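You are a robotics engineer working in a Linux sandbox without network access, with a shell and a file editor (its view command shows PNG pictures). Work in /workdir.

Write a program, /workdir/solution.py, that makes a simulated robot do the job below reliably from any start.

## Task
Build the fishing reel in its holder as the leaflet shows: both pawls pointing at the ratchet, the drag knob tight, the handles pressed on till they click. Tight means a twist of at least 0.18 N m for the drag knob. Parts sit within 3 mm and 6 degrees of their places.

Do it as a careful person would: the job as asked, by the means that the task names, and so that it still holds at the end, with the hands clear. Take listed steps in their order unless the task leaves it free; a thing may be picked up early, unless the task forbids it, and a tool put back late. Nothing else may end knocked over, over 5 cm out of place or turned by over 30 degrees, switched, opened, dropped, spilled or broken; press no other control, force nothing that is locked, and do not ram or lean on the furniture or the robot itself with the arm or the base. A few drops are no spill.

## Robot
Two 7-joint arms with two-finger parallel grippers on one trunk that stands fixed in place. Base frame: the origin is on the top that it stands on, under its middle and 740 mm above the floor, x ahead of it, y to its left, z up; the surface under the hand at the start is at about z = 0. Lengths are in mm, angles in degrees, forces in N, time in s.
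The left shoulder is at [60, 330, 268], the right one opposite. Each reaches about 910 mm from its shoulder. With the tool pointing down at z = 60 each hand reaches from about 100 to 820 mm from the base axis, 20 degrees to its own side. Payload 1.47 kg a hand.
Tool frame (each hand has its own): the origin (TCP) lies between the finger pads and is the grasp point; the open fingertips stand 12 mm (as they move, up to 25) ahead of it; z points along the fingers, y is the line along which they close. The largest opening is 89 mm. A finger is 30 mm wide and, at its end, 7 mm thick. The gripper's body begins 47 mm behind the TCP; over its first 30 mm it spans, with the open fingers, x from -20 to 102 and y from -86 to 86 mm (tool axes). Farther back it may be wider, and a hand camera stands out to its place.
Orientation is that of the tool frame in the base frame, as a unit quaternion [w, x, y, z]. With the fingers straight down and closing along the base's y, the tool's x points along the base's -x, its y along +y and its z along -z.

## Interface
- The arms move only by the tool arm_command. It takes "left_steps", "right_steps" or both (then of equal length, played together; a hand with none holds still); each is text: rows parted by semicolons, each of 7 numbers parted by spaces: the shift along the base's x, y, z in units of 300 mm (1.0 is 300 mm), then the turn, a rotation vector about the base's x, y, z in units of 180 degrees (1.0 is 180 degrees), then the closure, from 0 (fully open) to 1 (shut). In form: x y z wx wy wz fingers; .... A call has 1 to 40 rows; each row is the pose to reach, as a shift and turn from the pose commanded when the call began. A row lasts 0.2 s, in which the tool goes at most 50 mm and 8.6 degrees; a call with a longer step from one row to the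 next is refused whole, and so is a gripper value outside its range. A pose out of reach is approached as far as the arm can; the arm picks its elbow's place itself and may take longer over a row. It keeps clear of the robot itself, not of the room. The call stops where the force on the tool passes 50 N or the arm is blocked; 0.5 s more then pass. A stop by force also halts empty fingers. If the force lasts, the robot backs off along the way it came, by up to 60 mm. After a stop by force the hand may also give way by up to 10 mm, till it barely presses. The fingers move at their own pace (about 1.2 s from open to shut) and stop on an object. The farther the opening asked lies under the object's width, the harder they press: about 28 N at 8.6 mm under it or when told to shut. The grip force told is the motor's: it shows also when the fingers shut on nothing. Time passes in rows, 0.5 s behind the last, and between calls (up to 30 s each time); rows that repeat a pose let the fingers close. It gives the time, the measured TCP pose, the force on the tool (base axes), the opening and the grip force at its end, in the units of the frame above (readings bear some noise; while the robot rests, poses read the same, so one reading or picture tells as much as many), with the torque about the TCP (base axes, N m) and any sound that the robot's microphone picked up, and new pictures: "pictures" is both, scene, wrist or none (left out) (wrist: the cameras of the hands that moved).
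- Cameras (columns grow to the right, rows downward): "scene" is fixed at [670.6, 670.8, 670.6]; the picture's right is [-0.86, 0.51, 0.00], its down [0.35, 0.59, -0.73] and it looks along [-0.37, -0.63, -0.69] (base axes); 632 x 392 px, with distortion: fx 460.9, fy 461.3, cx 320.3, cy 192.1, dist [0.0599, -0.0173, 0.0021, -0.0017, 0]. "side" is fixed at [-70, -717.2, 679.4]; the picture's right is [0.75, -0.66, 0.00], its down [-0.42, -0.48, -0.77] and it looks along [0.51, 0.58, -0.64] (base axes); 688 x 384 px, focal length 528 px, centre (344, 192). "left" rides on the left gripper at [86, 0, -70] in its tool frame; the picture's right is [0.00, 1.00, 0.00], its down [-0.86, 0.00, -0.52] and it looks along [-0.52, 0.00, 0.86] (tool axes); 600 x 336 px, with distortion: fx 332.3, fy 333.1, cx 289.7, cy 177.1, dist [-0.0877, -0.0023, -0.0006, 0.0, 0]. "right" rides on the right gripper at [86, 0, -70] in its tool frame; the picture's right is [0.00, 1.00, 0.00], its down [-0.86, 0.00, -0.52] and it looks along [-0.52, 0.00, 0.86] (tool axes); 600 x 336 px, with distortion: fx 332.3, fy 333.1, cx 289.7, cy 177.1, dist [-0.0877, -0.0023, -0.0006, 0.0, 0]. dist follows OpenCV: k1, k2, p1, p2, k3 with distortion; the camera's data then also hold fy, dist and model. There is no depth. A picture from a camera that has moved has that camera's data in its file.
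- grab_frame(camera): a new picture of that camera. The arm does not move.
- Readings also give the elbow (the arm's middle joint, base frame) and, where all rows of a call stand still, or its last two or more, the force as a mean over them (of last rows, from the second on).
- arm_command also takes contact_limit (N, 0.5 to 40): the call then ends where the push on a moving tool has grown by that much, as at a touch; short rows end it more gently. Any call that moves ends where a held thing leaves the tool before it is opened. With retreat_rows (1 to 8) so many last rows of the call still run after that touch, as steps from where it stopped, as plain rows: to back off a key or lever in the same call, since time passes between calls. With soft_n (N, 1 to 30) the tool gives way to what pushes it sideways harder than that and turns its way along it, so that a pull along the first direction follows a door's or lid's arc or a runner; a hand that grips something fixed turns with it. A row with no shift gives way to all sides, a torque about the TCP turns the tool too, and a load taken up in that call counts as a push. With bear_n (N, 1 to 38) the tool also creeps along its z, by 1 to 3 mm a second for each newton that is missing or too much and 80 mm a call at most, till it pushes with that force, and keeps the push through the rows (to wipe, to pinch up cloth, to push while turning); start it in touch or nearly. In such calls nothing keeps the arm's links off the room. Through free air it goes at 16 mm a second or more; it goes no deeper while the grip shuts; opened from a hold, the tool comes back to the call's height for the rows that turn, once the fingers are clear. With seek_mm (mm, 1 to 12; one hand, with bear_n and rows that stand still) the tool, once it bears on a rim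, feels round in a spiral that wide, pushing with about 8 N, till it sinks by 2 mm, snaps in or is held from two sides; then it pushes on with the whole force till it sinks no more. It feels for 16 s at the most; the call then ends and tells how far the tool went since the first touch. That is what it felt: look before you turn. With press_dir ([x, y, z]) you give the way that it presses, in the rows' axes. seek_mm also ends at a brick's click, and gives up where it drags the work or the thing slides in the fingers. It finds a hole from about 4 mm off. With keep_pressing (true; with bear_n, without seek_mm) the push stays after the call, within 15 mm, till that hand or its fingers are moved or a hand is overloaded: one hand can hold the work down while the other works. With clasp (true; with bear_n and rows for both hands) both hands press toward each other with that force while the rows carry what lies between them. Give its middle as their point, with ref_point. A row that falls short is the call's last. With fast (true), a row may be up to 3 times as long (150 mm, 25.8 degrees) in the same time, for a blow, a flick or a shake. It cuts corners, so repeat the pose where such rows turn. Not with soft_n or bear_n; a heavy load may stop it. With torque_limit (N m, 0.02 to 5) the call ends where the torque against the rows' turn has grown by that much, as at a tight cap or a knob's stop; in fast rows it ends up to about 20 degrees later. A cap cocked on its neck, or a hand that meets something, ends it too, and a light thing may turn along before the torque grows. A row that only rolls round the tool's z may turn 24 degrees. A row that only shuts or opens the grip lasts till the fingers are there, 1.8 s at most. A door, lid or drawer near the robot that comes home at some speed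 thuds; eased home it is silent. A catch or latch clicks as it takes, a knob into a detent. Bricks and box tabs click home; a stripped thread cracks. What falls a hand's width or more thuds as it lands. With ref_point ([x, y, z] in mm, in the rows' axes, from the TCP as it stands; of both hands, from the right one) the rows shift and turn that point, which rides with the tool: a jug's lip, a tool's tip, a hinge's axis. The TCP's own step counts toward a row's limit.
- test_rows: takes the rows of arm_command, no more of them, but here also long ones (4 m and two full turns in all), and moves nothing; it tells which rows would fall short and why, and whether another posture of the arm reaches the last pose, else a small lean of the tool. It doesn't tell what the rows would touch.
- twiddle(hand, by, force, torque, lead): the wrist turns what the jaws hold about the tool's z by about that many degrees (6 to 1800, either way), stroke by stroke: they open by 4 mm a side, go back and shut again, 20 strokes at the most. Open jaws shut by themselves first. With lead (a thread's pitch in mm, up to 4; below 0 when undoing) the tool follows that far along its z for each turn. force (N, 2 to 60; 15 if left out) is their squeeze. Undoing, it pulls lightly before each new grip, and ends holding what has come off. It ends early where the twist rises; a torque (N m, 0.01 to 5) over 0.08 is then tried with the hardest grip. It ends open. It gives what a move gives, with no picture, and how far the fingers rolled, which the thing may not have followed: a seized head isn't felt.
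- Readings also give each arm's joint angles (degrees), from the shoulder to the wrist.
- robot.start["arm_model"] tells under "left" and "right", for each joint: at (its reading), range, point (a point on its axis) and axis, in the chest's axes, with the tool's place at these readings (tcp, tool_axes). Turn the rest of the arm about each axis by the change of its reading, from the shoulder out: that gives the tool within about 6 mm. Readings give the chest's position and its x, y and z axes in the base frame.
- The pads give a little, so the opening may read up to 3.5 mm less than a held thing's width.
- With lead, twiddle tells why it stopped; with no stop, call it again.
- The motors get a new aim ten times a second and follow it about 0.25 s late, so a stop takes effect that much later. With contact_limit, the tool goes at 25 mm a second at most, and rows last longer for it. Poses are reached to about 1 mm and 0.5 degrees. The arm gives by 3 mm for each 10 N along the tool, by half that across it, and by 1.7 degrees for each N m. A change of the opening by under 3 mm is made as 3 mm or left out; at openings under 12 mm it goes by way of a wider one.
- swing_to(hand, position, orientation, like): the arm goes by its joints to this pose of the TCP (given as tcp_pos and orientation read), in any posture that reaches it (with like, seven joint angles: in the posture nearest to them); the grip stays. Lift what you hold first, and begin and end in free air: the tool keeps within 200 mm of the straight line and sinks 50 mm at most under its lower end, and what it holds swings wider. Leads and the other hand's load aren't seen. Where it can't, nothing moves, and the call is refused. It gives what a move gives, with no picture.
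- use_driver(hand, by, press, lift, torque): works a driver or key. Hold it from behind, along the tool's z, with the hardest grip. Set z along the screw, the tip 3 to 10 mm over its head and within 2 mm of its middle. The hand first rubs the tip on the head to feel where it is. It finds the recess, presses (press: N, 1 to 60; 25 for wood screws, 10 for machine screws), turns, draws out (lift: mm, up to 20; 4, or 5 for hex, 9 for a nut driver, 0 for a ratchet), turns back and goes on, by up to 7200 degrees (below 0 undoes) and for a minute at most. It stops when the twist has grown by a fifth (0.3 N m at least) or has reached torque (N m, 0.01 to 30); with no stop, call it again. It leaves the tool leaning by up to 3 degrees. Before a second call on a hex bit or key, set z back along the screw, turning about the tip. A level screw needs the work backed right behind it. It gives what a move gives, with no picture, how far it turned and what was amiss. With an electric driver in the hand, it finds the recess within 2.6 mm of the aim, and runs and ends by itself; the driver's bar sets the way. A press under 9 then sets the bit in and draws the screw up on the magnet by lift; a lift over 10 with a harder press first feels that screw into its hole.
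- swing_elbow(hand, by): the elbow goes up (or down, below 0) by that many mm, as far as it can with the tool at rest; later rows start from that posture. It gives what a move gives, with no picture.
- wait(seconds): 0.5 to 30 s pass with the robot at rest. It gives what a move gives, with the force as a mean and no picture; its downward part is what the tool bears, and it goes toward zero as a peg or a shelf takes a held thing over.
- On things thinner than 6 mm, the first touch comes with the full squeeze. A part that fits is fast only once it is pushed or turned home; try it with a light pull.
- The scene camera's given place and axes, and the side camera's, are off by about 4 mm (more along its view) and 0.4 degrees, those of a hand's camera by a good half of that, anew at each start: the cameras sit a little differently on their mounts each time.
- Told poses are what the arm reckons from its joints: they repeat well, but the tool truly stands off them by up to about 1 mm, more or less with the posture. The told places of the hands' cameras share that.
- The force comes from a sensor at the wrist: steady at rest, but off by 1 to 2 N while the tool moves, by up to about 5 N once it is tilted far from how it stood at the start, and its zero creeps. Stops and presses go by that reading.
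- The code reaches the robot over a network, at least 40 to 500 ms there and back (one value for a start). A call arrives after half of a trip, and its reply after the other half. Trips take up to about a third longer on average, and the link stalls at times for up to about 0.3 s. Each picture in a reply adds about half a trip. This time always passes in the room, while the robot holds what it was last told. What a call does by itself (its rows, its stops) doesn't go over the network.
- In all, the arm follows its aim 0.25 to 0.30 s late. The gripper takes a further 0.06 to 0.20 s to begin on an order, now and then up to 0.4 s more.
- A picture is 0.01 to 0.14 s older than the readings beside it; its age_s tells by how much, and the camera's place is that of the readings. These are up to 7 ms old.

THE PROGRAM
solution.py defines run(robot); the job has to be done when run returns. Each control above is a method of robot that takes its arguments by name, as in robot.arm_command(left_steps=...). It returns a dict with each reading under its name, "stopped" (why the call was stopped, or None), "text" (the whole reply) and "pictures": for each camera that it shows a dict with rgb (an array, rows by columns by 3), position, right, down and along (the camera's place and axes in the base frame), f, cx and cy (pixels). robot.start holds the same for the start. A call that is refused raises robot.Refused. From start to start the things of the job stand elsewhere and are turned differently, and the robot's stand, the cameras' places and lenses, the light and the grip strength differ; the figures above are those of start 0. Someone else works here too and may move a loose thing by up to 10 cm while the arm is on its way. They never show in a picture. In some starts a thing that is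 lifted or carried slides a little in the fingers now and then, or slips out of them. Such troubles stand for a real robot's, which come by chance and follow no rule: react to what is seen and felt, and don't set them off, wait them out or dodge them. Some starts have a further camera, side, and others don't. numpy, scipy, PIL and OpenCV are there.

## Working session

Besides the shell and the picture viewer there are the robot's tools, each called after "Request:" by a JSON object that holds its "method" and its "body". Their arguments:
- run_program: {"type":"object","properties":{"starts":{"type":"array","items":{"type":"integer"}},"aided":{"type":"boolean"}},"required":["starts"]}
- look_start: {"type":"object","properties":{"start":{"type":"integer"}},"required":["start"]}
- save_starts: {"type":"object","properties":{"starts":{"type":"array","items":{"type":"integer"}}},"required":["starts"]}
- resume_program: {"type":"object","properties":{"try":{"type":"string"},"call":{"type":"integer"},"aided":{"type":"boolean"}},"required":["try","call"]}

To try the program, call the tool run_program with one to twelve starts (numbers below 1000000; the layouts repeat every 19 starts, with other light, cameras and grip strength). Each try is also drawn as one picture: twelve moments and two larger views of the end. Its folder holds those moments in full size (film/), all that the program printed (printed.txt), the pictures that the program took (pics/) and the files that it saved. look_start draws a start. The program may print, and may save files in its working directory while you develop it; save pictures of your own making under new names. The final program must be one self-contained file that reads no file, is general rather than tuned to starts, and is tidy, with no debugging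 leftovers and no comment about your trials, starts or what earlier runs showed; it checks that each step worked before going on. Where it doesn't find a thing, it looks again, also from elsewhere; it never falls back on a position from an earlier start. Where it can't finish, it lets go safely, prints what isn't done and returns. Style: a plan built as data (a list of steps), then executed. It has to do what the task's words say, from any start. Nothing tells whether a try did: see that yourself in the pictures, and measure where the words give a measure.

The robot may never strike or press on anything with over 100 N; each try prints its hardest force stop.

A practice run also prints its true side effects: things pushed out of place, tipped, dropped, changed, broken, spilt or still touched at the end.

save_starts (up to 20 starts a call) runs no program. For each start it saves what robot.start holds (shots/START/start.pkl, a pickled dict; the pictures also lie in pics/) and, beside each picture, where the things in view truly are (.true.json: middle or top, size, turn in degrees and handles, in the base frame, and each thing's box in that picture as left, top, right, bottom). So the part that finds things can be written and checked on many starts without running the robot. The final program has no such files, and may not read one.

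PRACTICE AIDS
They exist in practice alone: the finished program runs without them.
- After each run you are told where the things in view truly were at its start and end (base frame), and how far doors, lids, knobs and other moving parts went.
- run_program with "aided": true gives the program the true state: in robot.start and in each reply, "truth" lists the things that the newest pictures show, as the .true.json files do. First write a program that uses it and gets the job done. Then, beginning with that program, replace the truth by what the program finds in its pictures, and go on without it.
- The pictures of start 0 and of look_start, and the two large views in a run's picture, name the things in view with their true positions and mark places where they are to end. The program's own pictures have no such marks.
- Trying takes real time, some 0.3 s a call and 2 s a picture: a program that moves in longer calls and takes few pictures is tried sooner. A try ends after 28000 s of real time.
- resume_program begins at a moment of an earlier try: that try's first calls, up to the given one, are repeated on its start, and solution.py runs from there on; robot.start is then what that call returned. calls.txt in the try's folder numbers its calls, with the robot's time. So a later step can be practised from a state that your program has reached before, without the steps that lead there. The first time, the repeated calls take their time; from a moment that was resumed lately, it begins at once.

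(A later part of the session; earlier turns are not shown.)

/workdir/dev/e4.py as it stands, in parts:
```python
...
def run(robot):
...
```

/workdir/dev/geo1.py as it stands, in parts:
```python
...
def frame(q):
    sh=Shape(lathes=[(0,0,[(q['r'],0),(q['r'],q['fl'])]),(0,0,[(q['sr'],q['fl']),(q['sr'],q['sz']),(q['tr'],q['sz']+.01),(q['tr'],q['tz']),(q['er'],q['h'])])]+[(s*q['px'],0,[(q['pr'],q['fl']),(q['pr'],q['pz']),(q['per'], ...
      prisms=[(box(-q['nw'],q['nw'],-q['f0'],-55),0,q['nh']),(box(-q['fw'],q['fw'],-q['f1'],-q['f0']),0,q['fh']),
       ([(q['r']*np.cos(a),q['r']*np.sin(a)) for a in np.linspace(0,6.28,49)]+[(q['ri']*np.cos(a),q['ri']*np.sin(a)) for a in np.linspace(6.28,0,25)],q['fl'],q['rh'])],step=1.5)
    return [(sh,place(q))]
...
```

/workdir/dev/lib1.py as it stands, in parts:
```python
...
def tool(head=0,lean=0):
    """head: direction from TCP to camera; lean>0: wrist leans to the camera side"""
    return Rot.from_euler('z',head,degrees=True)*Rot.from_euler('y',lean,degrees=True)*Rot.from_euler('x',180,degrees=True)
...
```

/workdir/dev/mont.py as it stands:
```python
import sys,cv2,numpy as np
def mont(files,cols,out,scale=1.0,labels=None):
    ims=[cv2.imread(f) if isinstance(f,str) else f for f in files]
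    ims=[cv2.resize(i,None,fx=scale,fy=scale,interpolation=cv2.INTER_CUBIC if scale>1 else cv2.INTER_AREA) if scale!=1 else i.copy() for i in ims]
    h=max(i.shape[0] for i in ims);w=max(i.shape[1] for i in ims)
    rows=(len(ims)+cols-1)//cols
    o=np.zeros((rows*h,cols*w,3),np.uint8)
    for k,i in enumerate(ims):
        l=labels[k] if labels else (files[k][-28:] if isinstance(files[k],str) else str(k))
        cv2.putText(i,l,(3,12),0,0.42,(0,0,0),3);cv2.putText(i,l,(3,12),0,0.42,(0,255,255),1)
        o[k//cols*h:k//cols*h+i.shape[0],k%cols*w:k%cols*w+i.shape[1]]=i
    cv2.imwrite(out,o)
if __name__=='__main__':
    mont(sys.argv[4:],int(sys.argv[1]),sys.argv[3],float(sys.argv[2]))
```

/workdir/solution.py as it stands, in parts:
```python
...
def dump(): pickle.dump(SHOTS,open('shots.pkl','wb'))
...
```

```bash
cd /workdir; cut -c1-300 runs/010_start0/printed.txt | grep -v -E '^(left_|chest|right_(el|jo|or|tcp))' | head -56; python - <<'EOF'
import sys,pickle;sys.path.insert(0,'dev')
from mont import mont
S=pickle.load(open('runs/010_start0/shots.pkl','rb'))
S=[s for s in S if s['tag'] in('lean','stand','upright','gripped','held')]
mont([s['pic']['rgb'][...,::-1] for s in S],3,'dev/a.png',0.8,[s['tag'] for s in S])
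EOF
```

```text
grip t 410.6 right p [373.9 -50.7 107.7] q [0.0, 0.13, 0.992, -0.002] F [-0.2, -1.6, -0.5] T [-0.03, 0.1, 0.01] w 32.0 gf 27.6 J [137.5, -55.9, -86.5, 131.8, -61.3, 70.6, -79.7] stop 
    [('reel frame', [360.0, -50.0, 53.0], -93.0, 0), ('reel spool', [374.0, -51.0, 57.0], -95.0, 0), ('drag knob', [374.0, -51.0, 86.0], -78.0, 0), ('reel handle', [271.0, -356.0, 8.0], -37.0, 88), ('reel handle', [519.0, -404.0, 8.0], -73.0, 88)]
roll t 414.5 right p [373.7 -50.8 107.7] q [-0.002, 0.737, -0.676, 0.001] F [1.3, 0.3, -1.2] T [0.08, 0.01, -0.02] w 32.0 gf 28.4 J [147.4, -4.3, -105.7, 137.4, -6.2, 41.4, 131.3] stop 
2.0
right_grip_force: 28.4
right joints allow a turn about the tool's z of: [40.0, -350.0]
    [('reel frame', [360.0, -50.0, 54.0], -93.0, 0), ('reel spool', [374.0, -51.0, 58.0], -96.0, 0), ('drag knob', [374.0, -51.0, 87.0], 32.0, 0), ('reel handle', [271.0, -356.0, 8.0], -37.0, 88), ('reel handle', [519.0, -404.0, 8.0], -73.0, 88)]
roll t 418.4 right p [373.8 -50.8 107.3] q [0.004, -0.539, 0.842, -0.001] F [0.7, -0.9, -1.6] T [-0.02, 0.05, 0.03] w 32.0 gf 28.0 J [148.6, -3.9, -106.8, 137.5, -5.9, 41.1, 160.8] stop 
2.0
right_grip_force: 28.0
right joints allow a turn about the tool's z of: [10.0, -360.0]
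    [('reel frame', [360.0, -50.0, 53.0], -93.0, 0), ('reel spool', [374.0, -51.0, 57.0], -95.0, 0), ('drag knob', [374.0, -51.0, 86.0], 3.0, 0), ('reel handle', [271.0, -356.0, 8.0], -37.0, 88), ('reel handle', [519.0, -404.0, 8.0], -73.0, 88)]
roll t 421.3 right p [373.6 -51.6 108.8] q [0.003, -0.397, 0.918, 0.002] F [1.1, -0.2, -0.3] T [0.07, 0.02, -0.01] w 32.0 gf 27.7 J [176.0, -1.1, -134.5, 137.7, -1.0, 41.1, 175.5] stop 
h, approached as far as the arm can: row 11 (row 11: joint 1, 7 at its end (1 is at the shoulder); short by 2.0 mm and 4.0 degrees)
right joints allow a turn about the tool's z of: [0.0, -350.0]
    [('reel frame', [360.0, -51.0, 55.0], -93.0, 1), ('reel spool', [373.0, -52.0, 59.0], -96.0, 1), ('drag knob', [374.0, -52.0, 87.0], -16.0, 1), ('reel handle', [271.0, -356.0, 8.0], -37.0, 88), ('reel handle', [519.0, -404.0, 8.0], -73.0, 88)]
roll t 422.6 right p [372.8 -54.4 110.5] q [0.004, -0.379, 0.925, 0.009] F [1.4, 1.4, -4.7] T [0.19, 0.07, 0.02] w 32.0 gf 27.7 J [175.3, 0.1, -134.3, 138.5, 1.3, 40.8, 175.5] stop 
t of reach, approached as far as the arm can: row 3 (row 3: joint 1, 7 at its end (1 is at the shoulder); short by 3.0 mm and 4.0 degrees)
right joints allow a turn about the tool's z of: [0.0, -350.0]
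    [('reel frame', [360.0, -52.0, 56.0], -93.0, 3), ('reel spool', [373.0, -53.0, 60.0], -96.0, 3), ('drag knob', [373.0, -54.0, 89.0], -18.0, 3), ('reel handle', [271.0, -356.0, 8.0], -37.0, 88), ('reel handle', [519.0, -404.0, 8.0], -73.0, 88)]
back t 423.6 right p [372.6 -54.8 110.3] q [0.005, -0.403, 0.915, 0.009] F [1.3, 0.0, -5.2] T [0.06, -0.01, -0.01] w 32.0 gf 28.4 J [175.0, 0.2, -133.9, 138.7, 1.5, 40.6, 172.4] stop 
    [('reel frame', [359.0, -53.0, 56.0], -90.0, 3), ('reel spool', [373.0, -53.0, 60.0], -93.0, 3), ('drag knob', [373.0, -54.0, 89.0], -15.0, 3), ('reel handle', [271.0, -356.0, 8.0], -37.0, 88), ('reel handle', [519.0, -404.0, 8.0], -73.0, 88)]
open t 426.1 right p [372.6 -54.8 109.1] q [0.006, -0.402, 0.916, 0.009] F [0.5, -0.3, -0.5] T [0.03, 0.07, 0.0] w 42.8 gf 0.1 J [174.8, 0.0, -133.8, 138.7, 1.2, 40.4, 172.7] stop 
[('reel frame', [360.0, -51.0, 53.0], -90.0, 0), ('reel spool', [374.0, -52.0, 57.0], -93.0, 0), ('brass washer', [374.0, -51.0, 75.0], -178.0, 0), ('drag knob', [374.0, -51.0, 85.0], -14.0, 0), ('reel handle', [271.0, -356.0, 8.0], -37.0, 88), ('reel handle', [519.0, -404.0, 8.0], -73.0, 88), ('fis
{'name': 'reel handle', 'centre': [519.0, -404.0, 8.0], 'size': [17.0, 17.0, 26.0], 'yaw': -73.0, 'tilt': 88, 'foot_top_z': [-1.0, 17.0]}
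down t 437.9 right p [ 518.  -404.3   26.7] q [0.0, 0.803, -0.596, -0.001] F [0.9, -0.3, -0.2] T [0.04, 0.13, 0.0] w 32.8 gf 0.1 J [136.8, -23.1, -146.8, 129.1, -22.9, 33.5, 80.3] stop 
grip t 439.5 right p [ 517.9 -404.2   26.7] q [0.0, 0.803, -0.596, -0.001] F [0.9, -0.2, -0.2] T [0.02, 0.12, 0.0] w 16.8 gf 27.6 J [136.7, -23.1, -146.8, 129.1, -22.9, 33.5, 80.4] stop 
lifted t 441.0 right p [ 518.9 -403.6  170.6] q [0.0, 0.803, -0.595, -0.001] F [0.8, -0.1, -0.5] T [0.0, 0.12, -0.02] w 16.8 gf 27.6 J [128.5, -4.0, -137.0, 123.3, -3.3, 53.9, 66.5] stop 
put t 446.4 right p [ 399.8 -280.2   26.6] q [0.0, 0.997, 0.072, -0.002] F [0.9, 0.0, 0.0] T [0.0, 0.09, 0.0] w 16.8 gf 28.2 J [136.4, -3.4, -129.4, 154.9, -6.7, 23.3, 4.8] stop stopped in row 1 (right hand): the force on the tool changed
open t 447.9 right p [ 399.8 -280.2   26.5] q [0.0, 0.997, 0.072, -0.002] F [0.8, 0.0, 0.0] T [-0.02, 0.11, 0.0] w 30.8 gf 0.0 J [136.5, -3.5, -129.4, 154.9, -6.7, 23.2, 4.8] stop 
[('reel frame', [360.0, -51.0, 53.0], -90.0, 0), ('steel pawl', [375.0, -80.0, 26.0], 88.0, 0), ('reel spool', [374.0, -52.0, 57.0], -93.0, 0), ('brass washer', [374.0, -51.0, 75.0], -178.0, 0), ('drag knob', [374.0, -51.0, 85.0], -14.0, 0), ('reel handle', [271.0, -356.0, 8.0], -37.0, 88), ('reel h
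{'name': 'reel handle', 'centre': [401.0, -283.0, 8.0], 'size': [17.0, 17.0, 26.0], 'yaw': -73.0, 'tilt': 87, 'foot_top_z': [-4.0, 20.0]}
lean t 456.1 right p [ 395.7 -267.2   77.5] q [0.288, 0.704, -0.52, 0.389] F [0.5, 0.0, -0.3] T [-0.03, 0.03, -0.06] w 34.1 gf 0.0 J [122.0, 59.8, -75.3, 145.9, 8.0, 46.0, 106.3] stop 
down t 458.9 right p [ 397.  -267.3   26.7] q [0.288, 0.704, -0.519, 0.39] F [0.2, -0.2, -0.2] T [0.0, 0.0, 0.0] w 34.1 gf 0.1 J [113.5, 59.1, -64.8, 143.9, 5.3, 40.6, 114.3] stop 
grip t 460.2 right p [ 397.  -267.3   26.8] q [0.288, 0.704, -0.519, 0.39] F [0.3, 0.0, -0.1] T [-0.02, 0.01, -0.04] w 26.8 gf 27.7 J [113.5, 59.1, -64.8, 143.9, 5.3, 40.6, 114.3] stop 
loc [-7.36909405  0.80350863 23.68503381]
up t 464.7 right p [ 406.1 -296.9   54.3] q [-0.155, 0.777, -0.574, -0.206] F [0.9, -0.3, -0.2] T [0.05, 0.11, 0.07] w 26.8 gf 28.0 J [124.9, -8.9, -133.5, 143.7, 28.5, 47.1, 42.1] stop 
    [('reel frame', [360.0, -51.0, 53.0], -90.0, 0), ('reel spool', [374.0, -52.0, 57.0], -93.0, 0), ('drag knob', [374.0, -51.0, 85.0], -14.0, 0), ('reel handle', [271.0, -356.0, 8.0], -37.0, 88), ('reel handle', [400.0, -279.0, 37.0], -73.0, 84)]
stood t 466.8 right p [ 406.2 -297.    29.4] q [-0.154, 0.777, -0.575, -0.206] F [0.7, -0.1, 0.8] T [0.04, 0.12, 0.06] w 26.8 gf 28.2 J [125.6, -14.8, -134.2, 144.1, 25.0, 41.5, 43.5] stop stopped in row 1 (right hand): the force on the tool changed
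[ 406.09668034 -297.19309941   29.82729395]
    [('reel frame', [360.0, -51.0, 53.0], -90.0, 0), ('reel spool', [374.0, -52.0, 57.0], -93.0, 0), ('drag knob', [374.0, -51.0, 85.0], -14.0, 0), ('reel handle', [271.0, -356.0, 8.0], -37.0, 88), ('reel handle', [401.0, -280.0, 12.0], -73.0, 84)]
open t 468.1 right p [ 406.2 -297.    29.4] q [-0.154, 0.777, -0.574, -0.206] F [0.8, -0.2, 0.0] T [0.04, 0.1, 0.07] w 30.4 gf 0.0 J [125.6, -14.8, -134.2, 144.1, 25.0, 41.5, 43.5] stop 
[('reel frame', [360.0, -51.0, 53.0], -90.0, 0), ('steel pawl', [375.0, -80.0, 26.0], 88.0, 0), ('reel spool', [374.0, -52.0, 57.0], -93.0, 0), ('brass washer', [374.0, -51.0, 75.0], -178.0, 0), ('drag knob', [374.0, -51.0, 85.0], -14.0, 0), ('reel handle', [271.0, -356.0, 8.0], -37.0, 88), ('reel h
{'name': 'reel handle', 'centre': [402.0, -279.0, 8.0], 'size': [17.0, 17.0, 26.0], 'yaw': -74.0, 'tilt': 86, 'foot_top_z': [-4.0, 20.0]}
down t 477.5 right p [ 403.  -279.5   35.1] q [-0.002, 0.997, 0.072, 0.0] F [1.0, -0.2, 0.0] T [0.02, 0.14, 0.0] w 33.5 gf 0.2 J [129.2, -1.5, -121.4, 154.4, -2.5, 24.8, 1.9] stop 
grip t 479.1 right p [ 403.  -279.5   35.1] q [-0.002, 0.997, 0.073, 0.0] F [0.8, -0.3, 0.0] T [0.04, 0.11, 0.01] w 15.6 gf 27.9 J [129.1, -1.5, -121.3, 154.4, -2.5, 24.8, 1.7] stop 
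lifted t 480.4 right p [ 402.  -279.2  170. ] q [-0.003, 0.997, 0.073, 0.001] F [0.6, -0.6, -0.4] T [0.07, 0.09, -0.01] w 15.6 gf 28.0 J [141.7, 27.8, -135.6, 146.1, 23.3, 56.8, -19.1] stop 
{'name': 'reel spool', 'centre': [374.0, -52.0, 57.0], 'size': [102.0, 102.0, 37.0], 'yaw': -93.0, 'tilt': 0, 'foot_top_z': [38.0, 75.0]}
desc t 486.4 right p [372.6 -91.7 108.6] q [0.001, 1.0, 0.001, 0.001] F [0.7, -0.8, 1.6] T [-0.03, 0.11, 0.0] w 15.6 gf 28.2 J [139.0, 16.6, -101.5, 141.8, 23.6, 44.1, 19.4] stop stopped in row 1 (right hand): the force on the tool changed
bottom 73.34227277423184
    [('reel frame', [360.0, -51.0, 53.0], -90.0, 0), ('reel spool', [374.0, -51.0, 57.0], -93.0, 1), ('drag knob', [374.0, -51.0, 85.0], -14.0, 0), ('reel handle', [271.0, -356.0, 8.0], -37.0, 88), ('reel handle', [372.0, -91.0, 82.0], -87.0, 85)]
```

View /workdir/dev/a.png

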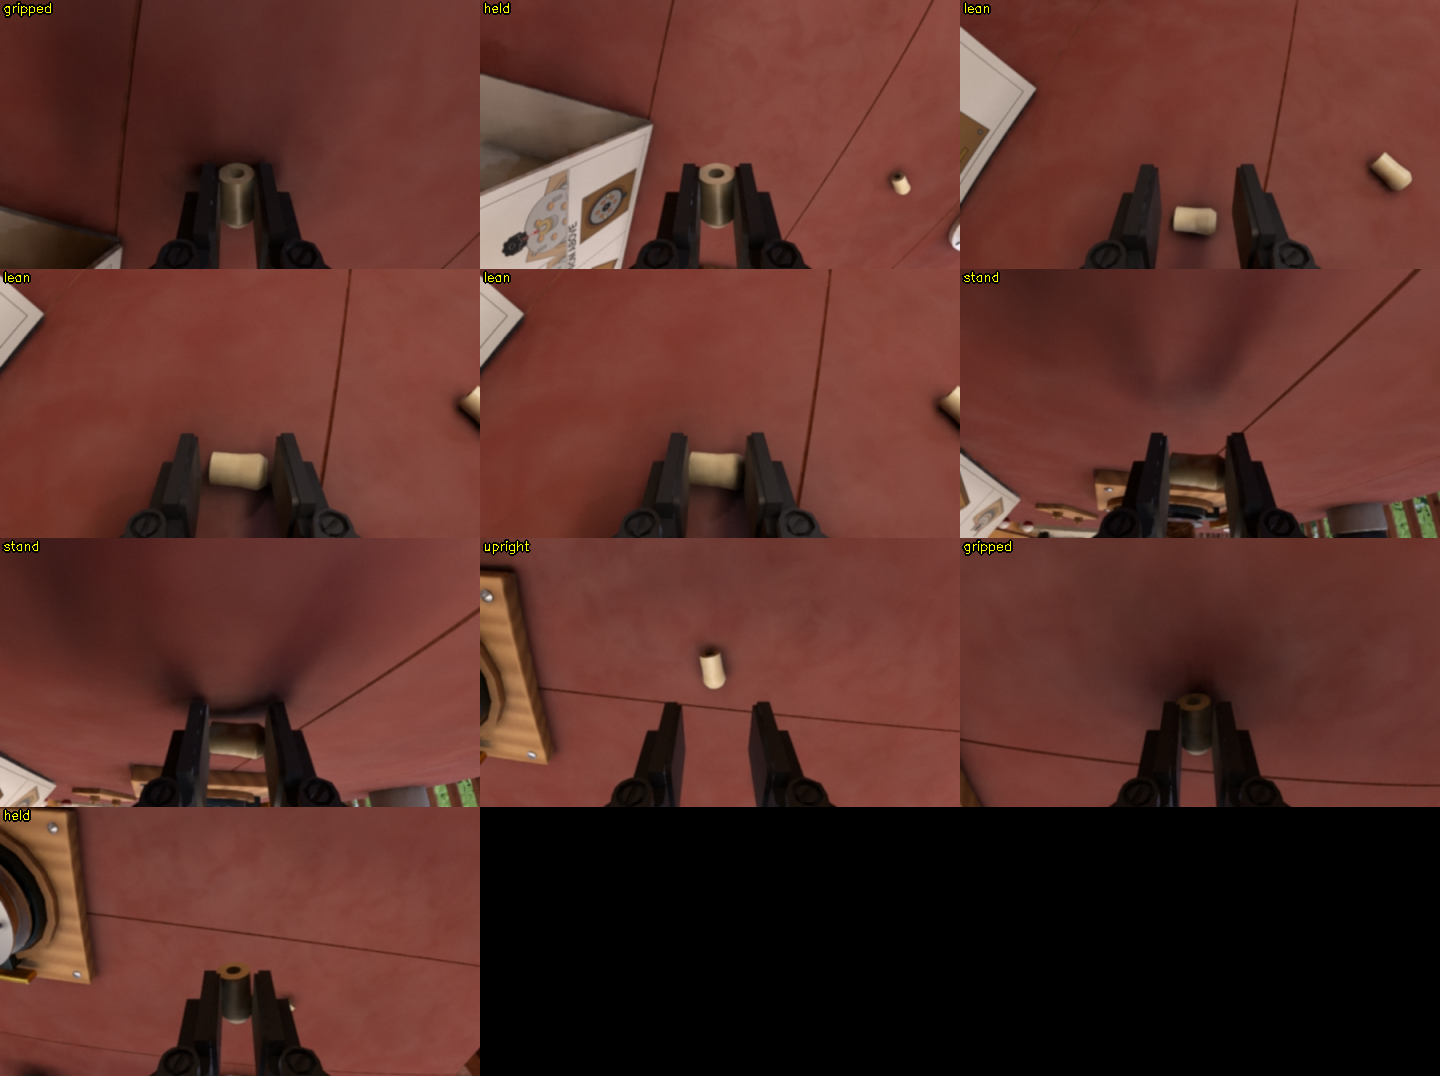

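```bash
mkdir -p /workdir/src && cd /workdir && cat > src/a_base.py <<'EOF'
"""Builds the fishing reel in its holder, as the leaflet shows.

Units are mm, degrees, N and N m. Poses are 4 x 4 matrices in the base frame.
The job is the list PLAN at the end of this file; run() works through it.
"""
from dataclasses import dataclass, field

import cv2
import numpy as np
from scipy.ndimage import gaussian_filter1d
from scipy.spatial.transform import Rotation

inv = np.linalg.inv
norm = np.linalg.norm


class Trouble(Exception):
    """Something did not go as it should; the step at hand may be tried again."""


# ---------------------------------------------------------------- poses

def shift(x=0.0, y=0.0, z=0.0):
    T = np.eye(4)
    T[:3, 3] = x, y, z
    return T


def turn(x=0.0, y=0.0, z=0.0):
    """The turn by a rotation vector."""
    T = np.eye(4)
    T[:3, :3] = Rotation.from_rotvec([x, y, z], degrees=True).as_matrix()
    return T


def flat(x, y, z=0.0, yaw=0.0):
    return shift(x, y, z) @ turn(z=yaw)


def nudge(step):
    """The pose for three shifts followed by a rotation vector."""
    return shift(*step[:3]) @ turn(*step[3:])


def pointing(point, head, lean=0.0):
    """The tool at a point, fingers down, with its camera toward the heading.

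    A positive lean tips the wrist over to the camera's side.
    """
    return flat(*point, head) @ turn(y=lean) @ turn(x=180)


def apply(T, points):
    return np.asarray(points, float) @ T[:3, :3].T + T[:3, 3]


def rotvec(T):
    return Rotation.from_matrix(T[..., :3, :3]).as_rotvec(degrees=True)


def yaw_of(T):
    return np.degrees(np.arctan2(T[1, 0], T[0, 0]))


def tilt_of(T):
    return np.degrees(np.arccos(np.clip(T[2, 2], -1, 1)))


def wrap(angle, period=360):
    return (angle + period / 2) % period - period / 2


def polar(radius, angle):
    angle = np.radians(angle)
    return np.stack([radius * np.cos(angle), radius * np.sin(angle)], -1)


EOF
cat > src/c_kin.py <<'EOF'
# ---------------------------------------------------------------- the robot's body

FULL_WIDTH = 88.9


def fingertip(width):
    """How far the fingertips stand ahead of the TCP at an opening."""
    return np.sqrt(55 ** 2 - (width / 2 - 9) ** 2) - 29.7


def hand_balls(width):
    """Balls (x, y, z, radius in the tool frame) that cover a hand."""
    tip, half = fingertip(width), width / 2
    balls = [(-45, 0, -90, 18), (-45, 0, -112, 18), (94, 0, -83, 24), (62, 0, -112, 18)]
    for side in (-1, 1):
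        balls += [(x, side * (half + 4), tip - up, 4) for x in (-11.5, -4, 4, 11.5) for up in (4, 11)]
        balls += [(x, side * (half + 7), tip - up, 7.5) for x in (-8, 8) for up in (22, 35, 48)]
        balls += [(0, side * (half + 16), -38, 13), (0, side * (half + 28), -58, 16),
                  (0, side * 14, -85, 38), (0, side * 10, -115, 38)]
    return np.array(balls, float)


class Chain:
    """The kinematics of one arm. All methods take stacks of postures."""

    def __init__(self, model, chest):
        self.at = np.array(model["at"], float)
        self.low, self.high = np.array(model["range"], float).T
        self.points = apply(chest, model["point"])
        self.axes = np.array(model["axis"]) @ chest[:3, :3].T
        self.axes /= norm(self.axes, axis=1, keepdims=True)
        self.tool = chest @ shift(*model["tcp"])
        self.tool[:3, :3] = chest[:3, :3] @ np.transpose(model["tool_axes"])
        self.shoulder = self.points[0]
        self.sense = np.sign(self.axes[0, 2])

    def azimuth(self, point):
        return np.degrees(np.arctan2(point[1] - self.shoulder[1], point[0] - self.shoulder[0]))

    def forward(self, joints):
        """The tool's poses, and a point and the axis of each joint."""
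        T = np.tile(np.eye(4), (len(joints), 1, 1))
        points, axes = [], []
        for angle, point, axis in zip((joints - self.at).T, self.points, self.axes):
            points.append(T[:, :3, :3] @ point + T[:, :3, 3])
            axes.append(T[:, :3, :3] @ axis)
            link = np.tile(np.eye(4), (len(joints), 1, 1))
            link[:, :3, :3] = Rotation.from_rotvec(angle[:, None] * axis, degrees=True).as_matrix()
            link[:, :3, 3] = point - link[:, :3, :3] @ point
            T = T @ link
        return T @ self.tool, np.stack(points, 1), np.stack(axes, 1)

    def solve(self, goal, seeds, margin=4):
        """Postures near the seeds that reach the goal, and which of them do."""
        joints = np.clip(seeds, self.low + margin, self.high - margin)
        for left in range(40, 0, -1):
            tools, points, axes = self.forward(joints)
            error = np.c_[goal[:3, 3] - tools[:, :3, 3], 3 * rotvec(goal @ inv(tools))]
            J = np.concatenate([np.radians(np.cross(axes, tools[:, None, :3, 3] - points)), 3 * axes], 2)
            pull = 0.3 * (seeds - joints) * (left > 12)
            step = pull
            free = np.ones_like(joints)
            for _ in range(2):
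                K = J * free[..., None]
                rest = error - np.einsum("nij,ni->nj", K, pull)
                gain = np.linalg.solve(K.transpose(0, 2, 1) @ K + 0.05 * np.eye(6), rest[..., None])
                step = free * pull + (K @ gain)[..., 0]
                free = 1.0 - (((joints <= self.low + margin) & (step < 0))
                              | ((joints >= self.high - margin) & (step > 0)))
            step *= 25 / np.maximum(np.abs(step).max(1, keepdims=True), 25)
            joints = np.clip(joints + step, self.low + margin, self.high - margin)
        return joints, norm(error, axis=1) < 1

    def plain(self, goal):
        """The seed with the whole arm in one upright plane."""
        wrist = apply(goal, (0, 0, -247))
        azimuth = self.azimuth(wrist)
        head = np.degrees(np.arctan2(goal[0, 1], -goal[1, 1]))
        return np.array([self.sense * azimuth, 0, 0, 130, 0, 50, -self.sense * wrap(head - azimuth)])

    def postures(self, goal, swivel):
        """The plain posture for a goal, or those with the elbow swung round, plainest first."""
        plain = self.plain(goal)
        seeds = plain[None]
        if swivel:
            seeds = plain + np.array([(a - b / 2, up, b, 20, c, 0, 0) for a in (-45, 0, 45) for up in (-50, 30)
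                                      for b in (-80, 0, 80) for c in (-90, 0, 90)])
        joints, reached = self.solve(goal, seeds)
        joints = joints[reached]
        return joints[np.argsort(oddness(joints))]

    def balls(self, joints, width, load=()):
        """Balls that cover the upper arm, forearm, wrist, hand and its load: centres and radii."""
        tools, points, axes = self.forward(joints)
        elbow, wrist = points[:, 3], points[:, 4]
        forearm = wrist + axes[:, 4] * np.sum((elbow - wrist) * axes[:, 4], 1, keepdims=True)
        neck = tools[:, :3, 3] - 247 * tools[:, :3, 2]
        centres = [points[:, 0] + t * (elbow - points[:, 0]) for t in np.linspace(0.2, 1, 5)]
        centres += [forearm + t * (wrist - forearm) for t in np.linspace(0, 1, 7)]
        centres += [neck + d * tools[:, :3, 2] for d in (0, 40, 80)]
        hand = np.vstack([hand_balls(width), np.reshape(load, (-1, 4))])
        in_room = hand[:, :3] @ tools[:, :3, :3].transpose(0, 2, 1) + tools[:, None, :3, 3]
        return np.concatenate([np.stack(centres, 1), in_room], 1), np.r_[[56] * 5, [48] * 7, [44] * 3, hand[:, 3]]


def oddness(joints):
    """How far postures are from the plain one, and how near to the wrist's end stop."""
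    return (np.abs(joints[..., 2]) + np.abs(joints[..., 4])
            + 2 * np.maximum(np.abs(joints[..., 6]) - 120, 0) + 2 * np.maximum(joints[..., 3] - 168, 0))


EOF
cat > dev/t1.py <<'EOF'
import pickle,time,json,glob
exec(open('src/a_base.py').read()+open('src/c_kin.py').read())
d=pickle.load(open('shots/0/start.pkl','rb'))
chest=shift(*d['chest position'])
C={s:Chain(d['arm_model'][s],chest) for s in('left','right')}
S=pickle.load(open('runs/008_start0/shots.pkl','rb'))+pickle.load(open('runs/010_start0/shots.pkl','rb'))
E=[]
for s in S:
    T,p,a=C[s['side']].forward(np.array([s['J']]));q=s['q']
    R=Rotation.from_quat([*q[1:],q[0]]).as_matrix()
    E.append([*(T[0,:3,3]-s['p']),*Rotation.from_matrix(T[0,:3,:3]@R.T).as_rotvec(degrees=True)])
print(np.round(np.abs(E).max(0),2))
np.set_printoptions(suppress=True,precision=0,linewidth=150)
for side,p,h,l in (('left',(375,-50,50),-40,0),('right',(375,-50,50),140,0),('left',(45,229,32),-90,0),('right',(45,229,32),90,0),('right',(207,-401,50),0,0),('right',(400,-280,27),8,-58),('right',(400,-280,27),8,30),('left',(200,270,330),0,-31)):
    for sw in (0,1):
        t=time.time();q=C[side].postures(pointing(p,h,l),sw);print(side,p,h,l,len(q),round(time.time()-t,3));print(q[:3])
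for k in range(19):
    d=pickle.load(open(f'shots/{k}/start.pkl','rb'))
    th={}
    for f in glob.glob(f'shots/{k}/pics/*.true.json'):
        for t in json.load(open(f))['things']: th[(t['name'],tuple(t['centre']))]=t
    lf=[t for t in th.values() if 'leaf' in t['name']]
    print(k,d['left_tcp_pos'],d['right_tcp_pos'],d['chest position'],lf[0]['centre'] if lf else None,max(t['centre'][0] for t in th.values() if t['name'].split()[-1] not in('leaflet','book','bobber')),[n[0] for n in th if n[0].split()[-1] not in 'leaflet book bobber frame ratchet pawl washer spool knob handle board'])
EOF
python dev/t1.py
```

```text
[0.81 0.73 0.88 0.15 0.13 0.19]
left (375, -50, 50) -40 0 1 0.013
[[ 50.  20.  -0. 123.  -0.  37.  10.]]
left (375, -50, 50) -40 0 54 0.029
[[ 50.  20.  -0. 123.  -0.  37.  10.]
 [ 50.  20.  -0. 123.  -0.  37.  10.]
 [ 53.  20.  -3. 123.   1.  37.   9.]]
right (375, -50, 50) 140 0 1 0.014
[[ 42.  10.  -0. 139.  -0.  32. -98.]]
right (375, -50, 50) 140 0 54 0.03
[[  42.   10.   -0.  139.   -0.   32.  -98.]
 [  42.   10.    0.  139.   -0.   32.  -98.]
 [  49.   10.   -7.  139.    2.   32. -100.]]
left (45, 229, 32) -90 0 0 0.013
[]
left (45, 229, 32) -90 0 0 0.031
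[]
right (45, 229, 32) 90 0 1 0.014
[[ 92.  32.   0. 107.  -0.  41.   2.]]
right (45, 229, 32) 90 0 49 0.03
[[ 92.  32.   0. 107.  -0.  41.   2.]
 [ 92.  32.   0. 107.  -0.  41.   2.]
 [ 92.  32.  -0. 107.   0.  41.   1.]]
right (207, -401, 50) 0 0 0 0.013
[]
right (207, -401, 50) 0 0 0 0.026
[]
right (400, -280, 27) 8 -58 0 0.011
[]
right (400, -280, 27) 8 -58 0 0.022
[]
right (400, -280, 27) 8 30 1 0.01
[[  8.  20.   0. 127.   0.  63.   0.]]
right (400, -280, 27) 8 30 52 0.023
[[  8.  20.   0. 127.   0.  63.   0.]
 [  8.  20.   0. 127.   0.  63.   0.]
 [  4.  20.   4. 127.  -1.  63.   2.]]
left (200, 270, 330) 0 -31 1 0.012
[[ 69. -91.   3. 157. -26. 101.  61.]]
left (200, 270, 330) 0 -31 44 0.023
[[ 24. -98.  10. 160.  -2.  90.  25.]
 [ 27. -97.  10. 160.  -4.  90.  27.]
 [ 28. -97.  10. 160.  -5.  90.  28.]]
0 [340.4, 192.8, 342.9] [388.5, -49.3, 288.6] [-0.1, 0.0, 267.9] [667.0, -141.0, 133.0] 528.0 []
1 [349.8, 175.4, 358.2] [445.4, -125.9, 266.4] [-0.2, 0.0, 268.2] [615.0, -170.0, 133.0] 458.0 []
2 [434.7, 471.1, 294.9] [461.4, 26.2, 327.8] [0.0, -0.1, 268.0] [631.0, 56.0, 133.0] 544.0 []
3 [359.5, 291.7, 326.6] [387.6, -56.6, 311.0] [-0.0, -0.0, 267.8] [667.0, -71.0, 133.0] 504.0 []
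4 [434.2, 294.8, 278.2] [501.8, -108.9, 259.6] [0.2, 0.1, 268.1] [656.0, -77.0, 133.0] 489.0 []
5 [255.2, 679.8, 346.1] [460.7, -43.1, 349.5] [-0.0, -0.2, 268.1] [641.0, 128.0, 133.0] 452.0 []
6 [407.9, 446.0, 343.5] [463.1, 15.0, 324.1] [-0.2, 0.0, 268.1] [640.0, 91.0, 133.0] 486.0 []
7 [343.0, 187.8, 351.1] [380.7, -92.1, 297.0] [-0.0, -0.1, 268.2] [669.0, -50.0, 133.0] 551.0 []
8 [426.9, 177.7, 299.8] [433.7, -161.8, 298.7] [0.1, 0.1, 268.0] [600.0, -166.0, 133.0] 480.0 []
9 [449.2, 417.6, 265.1] [462.7, 12.5, 334.6] [0.1, 0.2, 268.1] [541.0, -39.0, 133.0] 441.0 []
10 [451.8, 299.9, 302.1] [374.0, -114.1, 311.3] [-0.1, 0.1, 267.9] [642.0, -35.0, 133.0] 579.0 []
11 [358.3, 158.4, 327.5] [347.9, -179.7, 330.4] [-0.0, -0.1, 268.0] [653.0, -175.0, 133.0] 580.0 []
12 [385.3, 256.6, 341.8] [382.6, -83.4, 303.7] [0.1, -0.1, 268.0] [656.0, 9.0, 133.0] 497.0 []
13 [400.8, 231.5, 336.8] [448.8, -112.5, 250.0] [0.2, 0.0, 268.2] [614.0, -38.0, 133.0] 527.0 []
14 [380.0, 264.5, 326.6] [462.6, -14.8, 346.7] [-0.0, -0.1, 268.2] [573.0, 44.0, 133.0] 553.0 []
15 [374.7, 113.1, 343.9] [425.2, -182.7, 280.0] [0.0, 0.1, 268.1] [645.0, -88.0, 133.0] 465.0 []
16 [386.5, 254.9, 311.2] [489.0, -115.9, 255.5] [0.1, -0.1, 268.0] [616.0, -161.0, 133.0] 543.0 []
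17 [374.7, 271.9, 337.6] [381.8, -86.9, 315.5] [-0.1, -0.1, 268.0] [659.0, -54.0, 133.0] 548.0 []
18 [391.5, 507.3, 352.3] [461.5, -35.2, 344.8] [0.1, 0.1, 268.1] [644.0, 38.0, 133.0] 421.0 []
```

```bash
cd /workdir && cat > src/b_shapes.py <<'EOF'
EOF
cat > dev/e5.py <<'EOF'
import pickle,time
SH=[]
def run(robot):
    r=robot.start;chest=shift(*r['chest position'])
    C={s:Chain(r['arm_model'][s],chest) for s in('left','right')}
    def swing(side,T):
        q=C[side].postures(T,0)
        if not len(q): q=C[side].postures(T,1)
        x=Rotation.from_matrix(T[:3,:3]).as_quat();t=time.time()
        r=robot.swing_to(hand=side,position=[float(v) for v in T[:3,3]],orientation=[float(v) for v in (x[3],*x[:3])],like=[float(v) for v in q[0]])
        print(side,r['clock'],round(time.time()-t,1),np.round(np.array(r[side+'_tcp_pos'])-T[:3,3],1),np.round(q[0]),r[side+'_joint angles'],r['stopped'])
        return r
    def look(side,r,tag):
        g=robot.grab_frame(camera=side)
        SH.append(dict(tag=tag,side=side,pic=g['pictures'][side],p=r[side+'_tcp_pos'],q=r[side+'_orientation'],w=r[side+'_width'],J=r[side+'_joint angles'],truth=g.get('truth')))
    up={s+'_steps':';'.join('0 0 %f 0 0 0 0'%((350-r[s+'_tcp_pos'][2])/300*k/4) for k in(1,2,3,4)) for s in C}
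    r=robot.arm_command(**up)
    park={s:pointing((60+60,k*(330+300),300),k*80) for s,k in(('left',1),('right',-1))}
    swing('right',park['right'])
    for s,k in(('left',1),('right',-1)):
        for x,y,h in ((450,300,0),(340,430,90),(210,120,-20),(330,40,-90)):
            r=swing(s,pointing((x,k*y,330),k*h,-31));look(s,r,'survey')
        swing(s,park[s])
    for c in ('scene',):
        g=robot.grab_frame(camera=c);SH.append(dict(tag=c,pic=g['pictures'][c],truth=g.get('truth')))
    pickle.dump(SH,open('shots.pkl','wb'))
EOF
cat src/a_base.py src/c_kin.py dev/e5.py > solution.py
```

```text
(no output)
```

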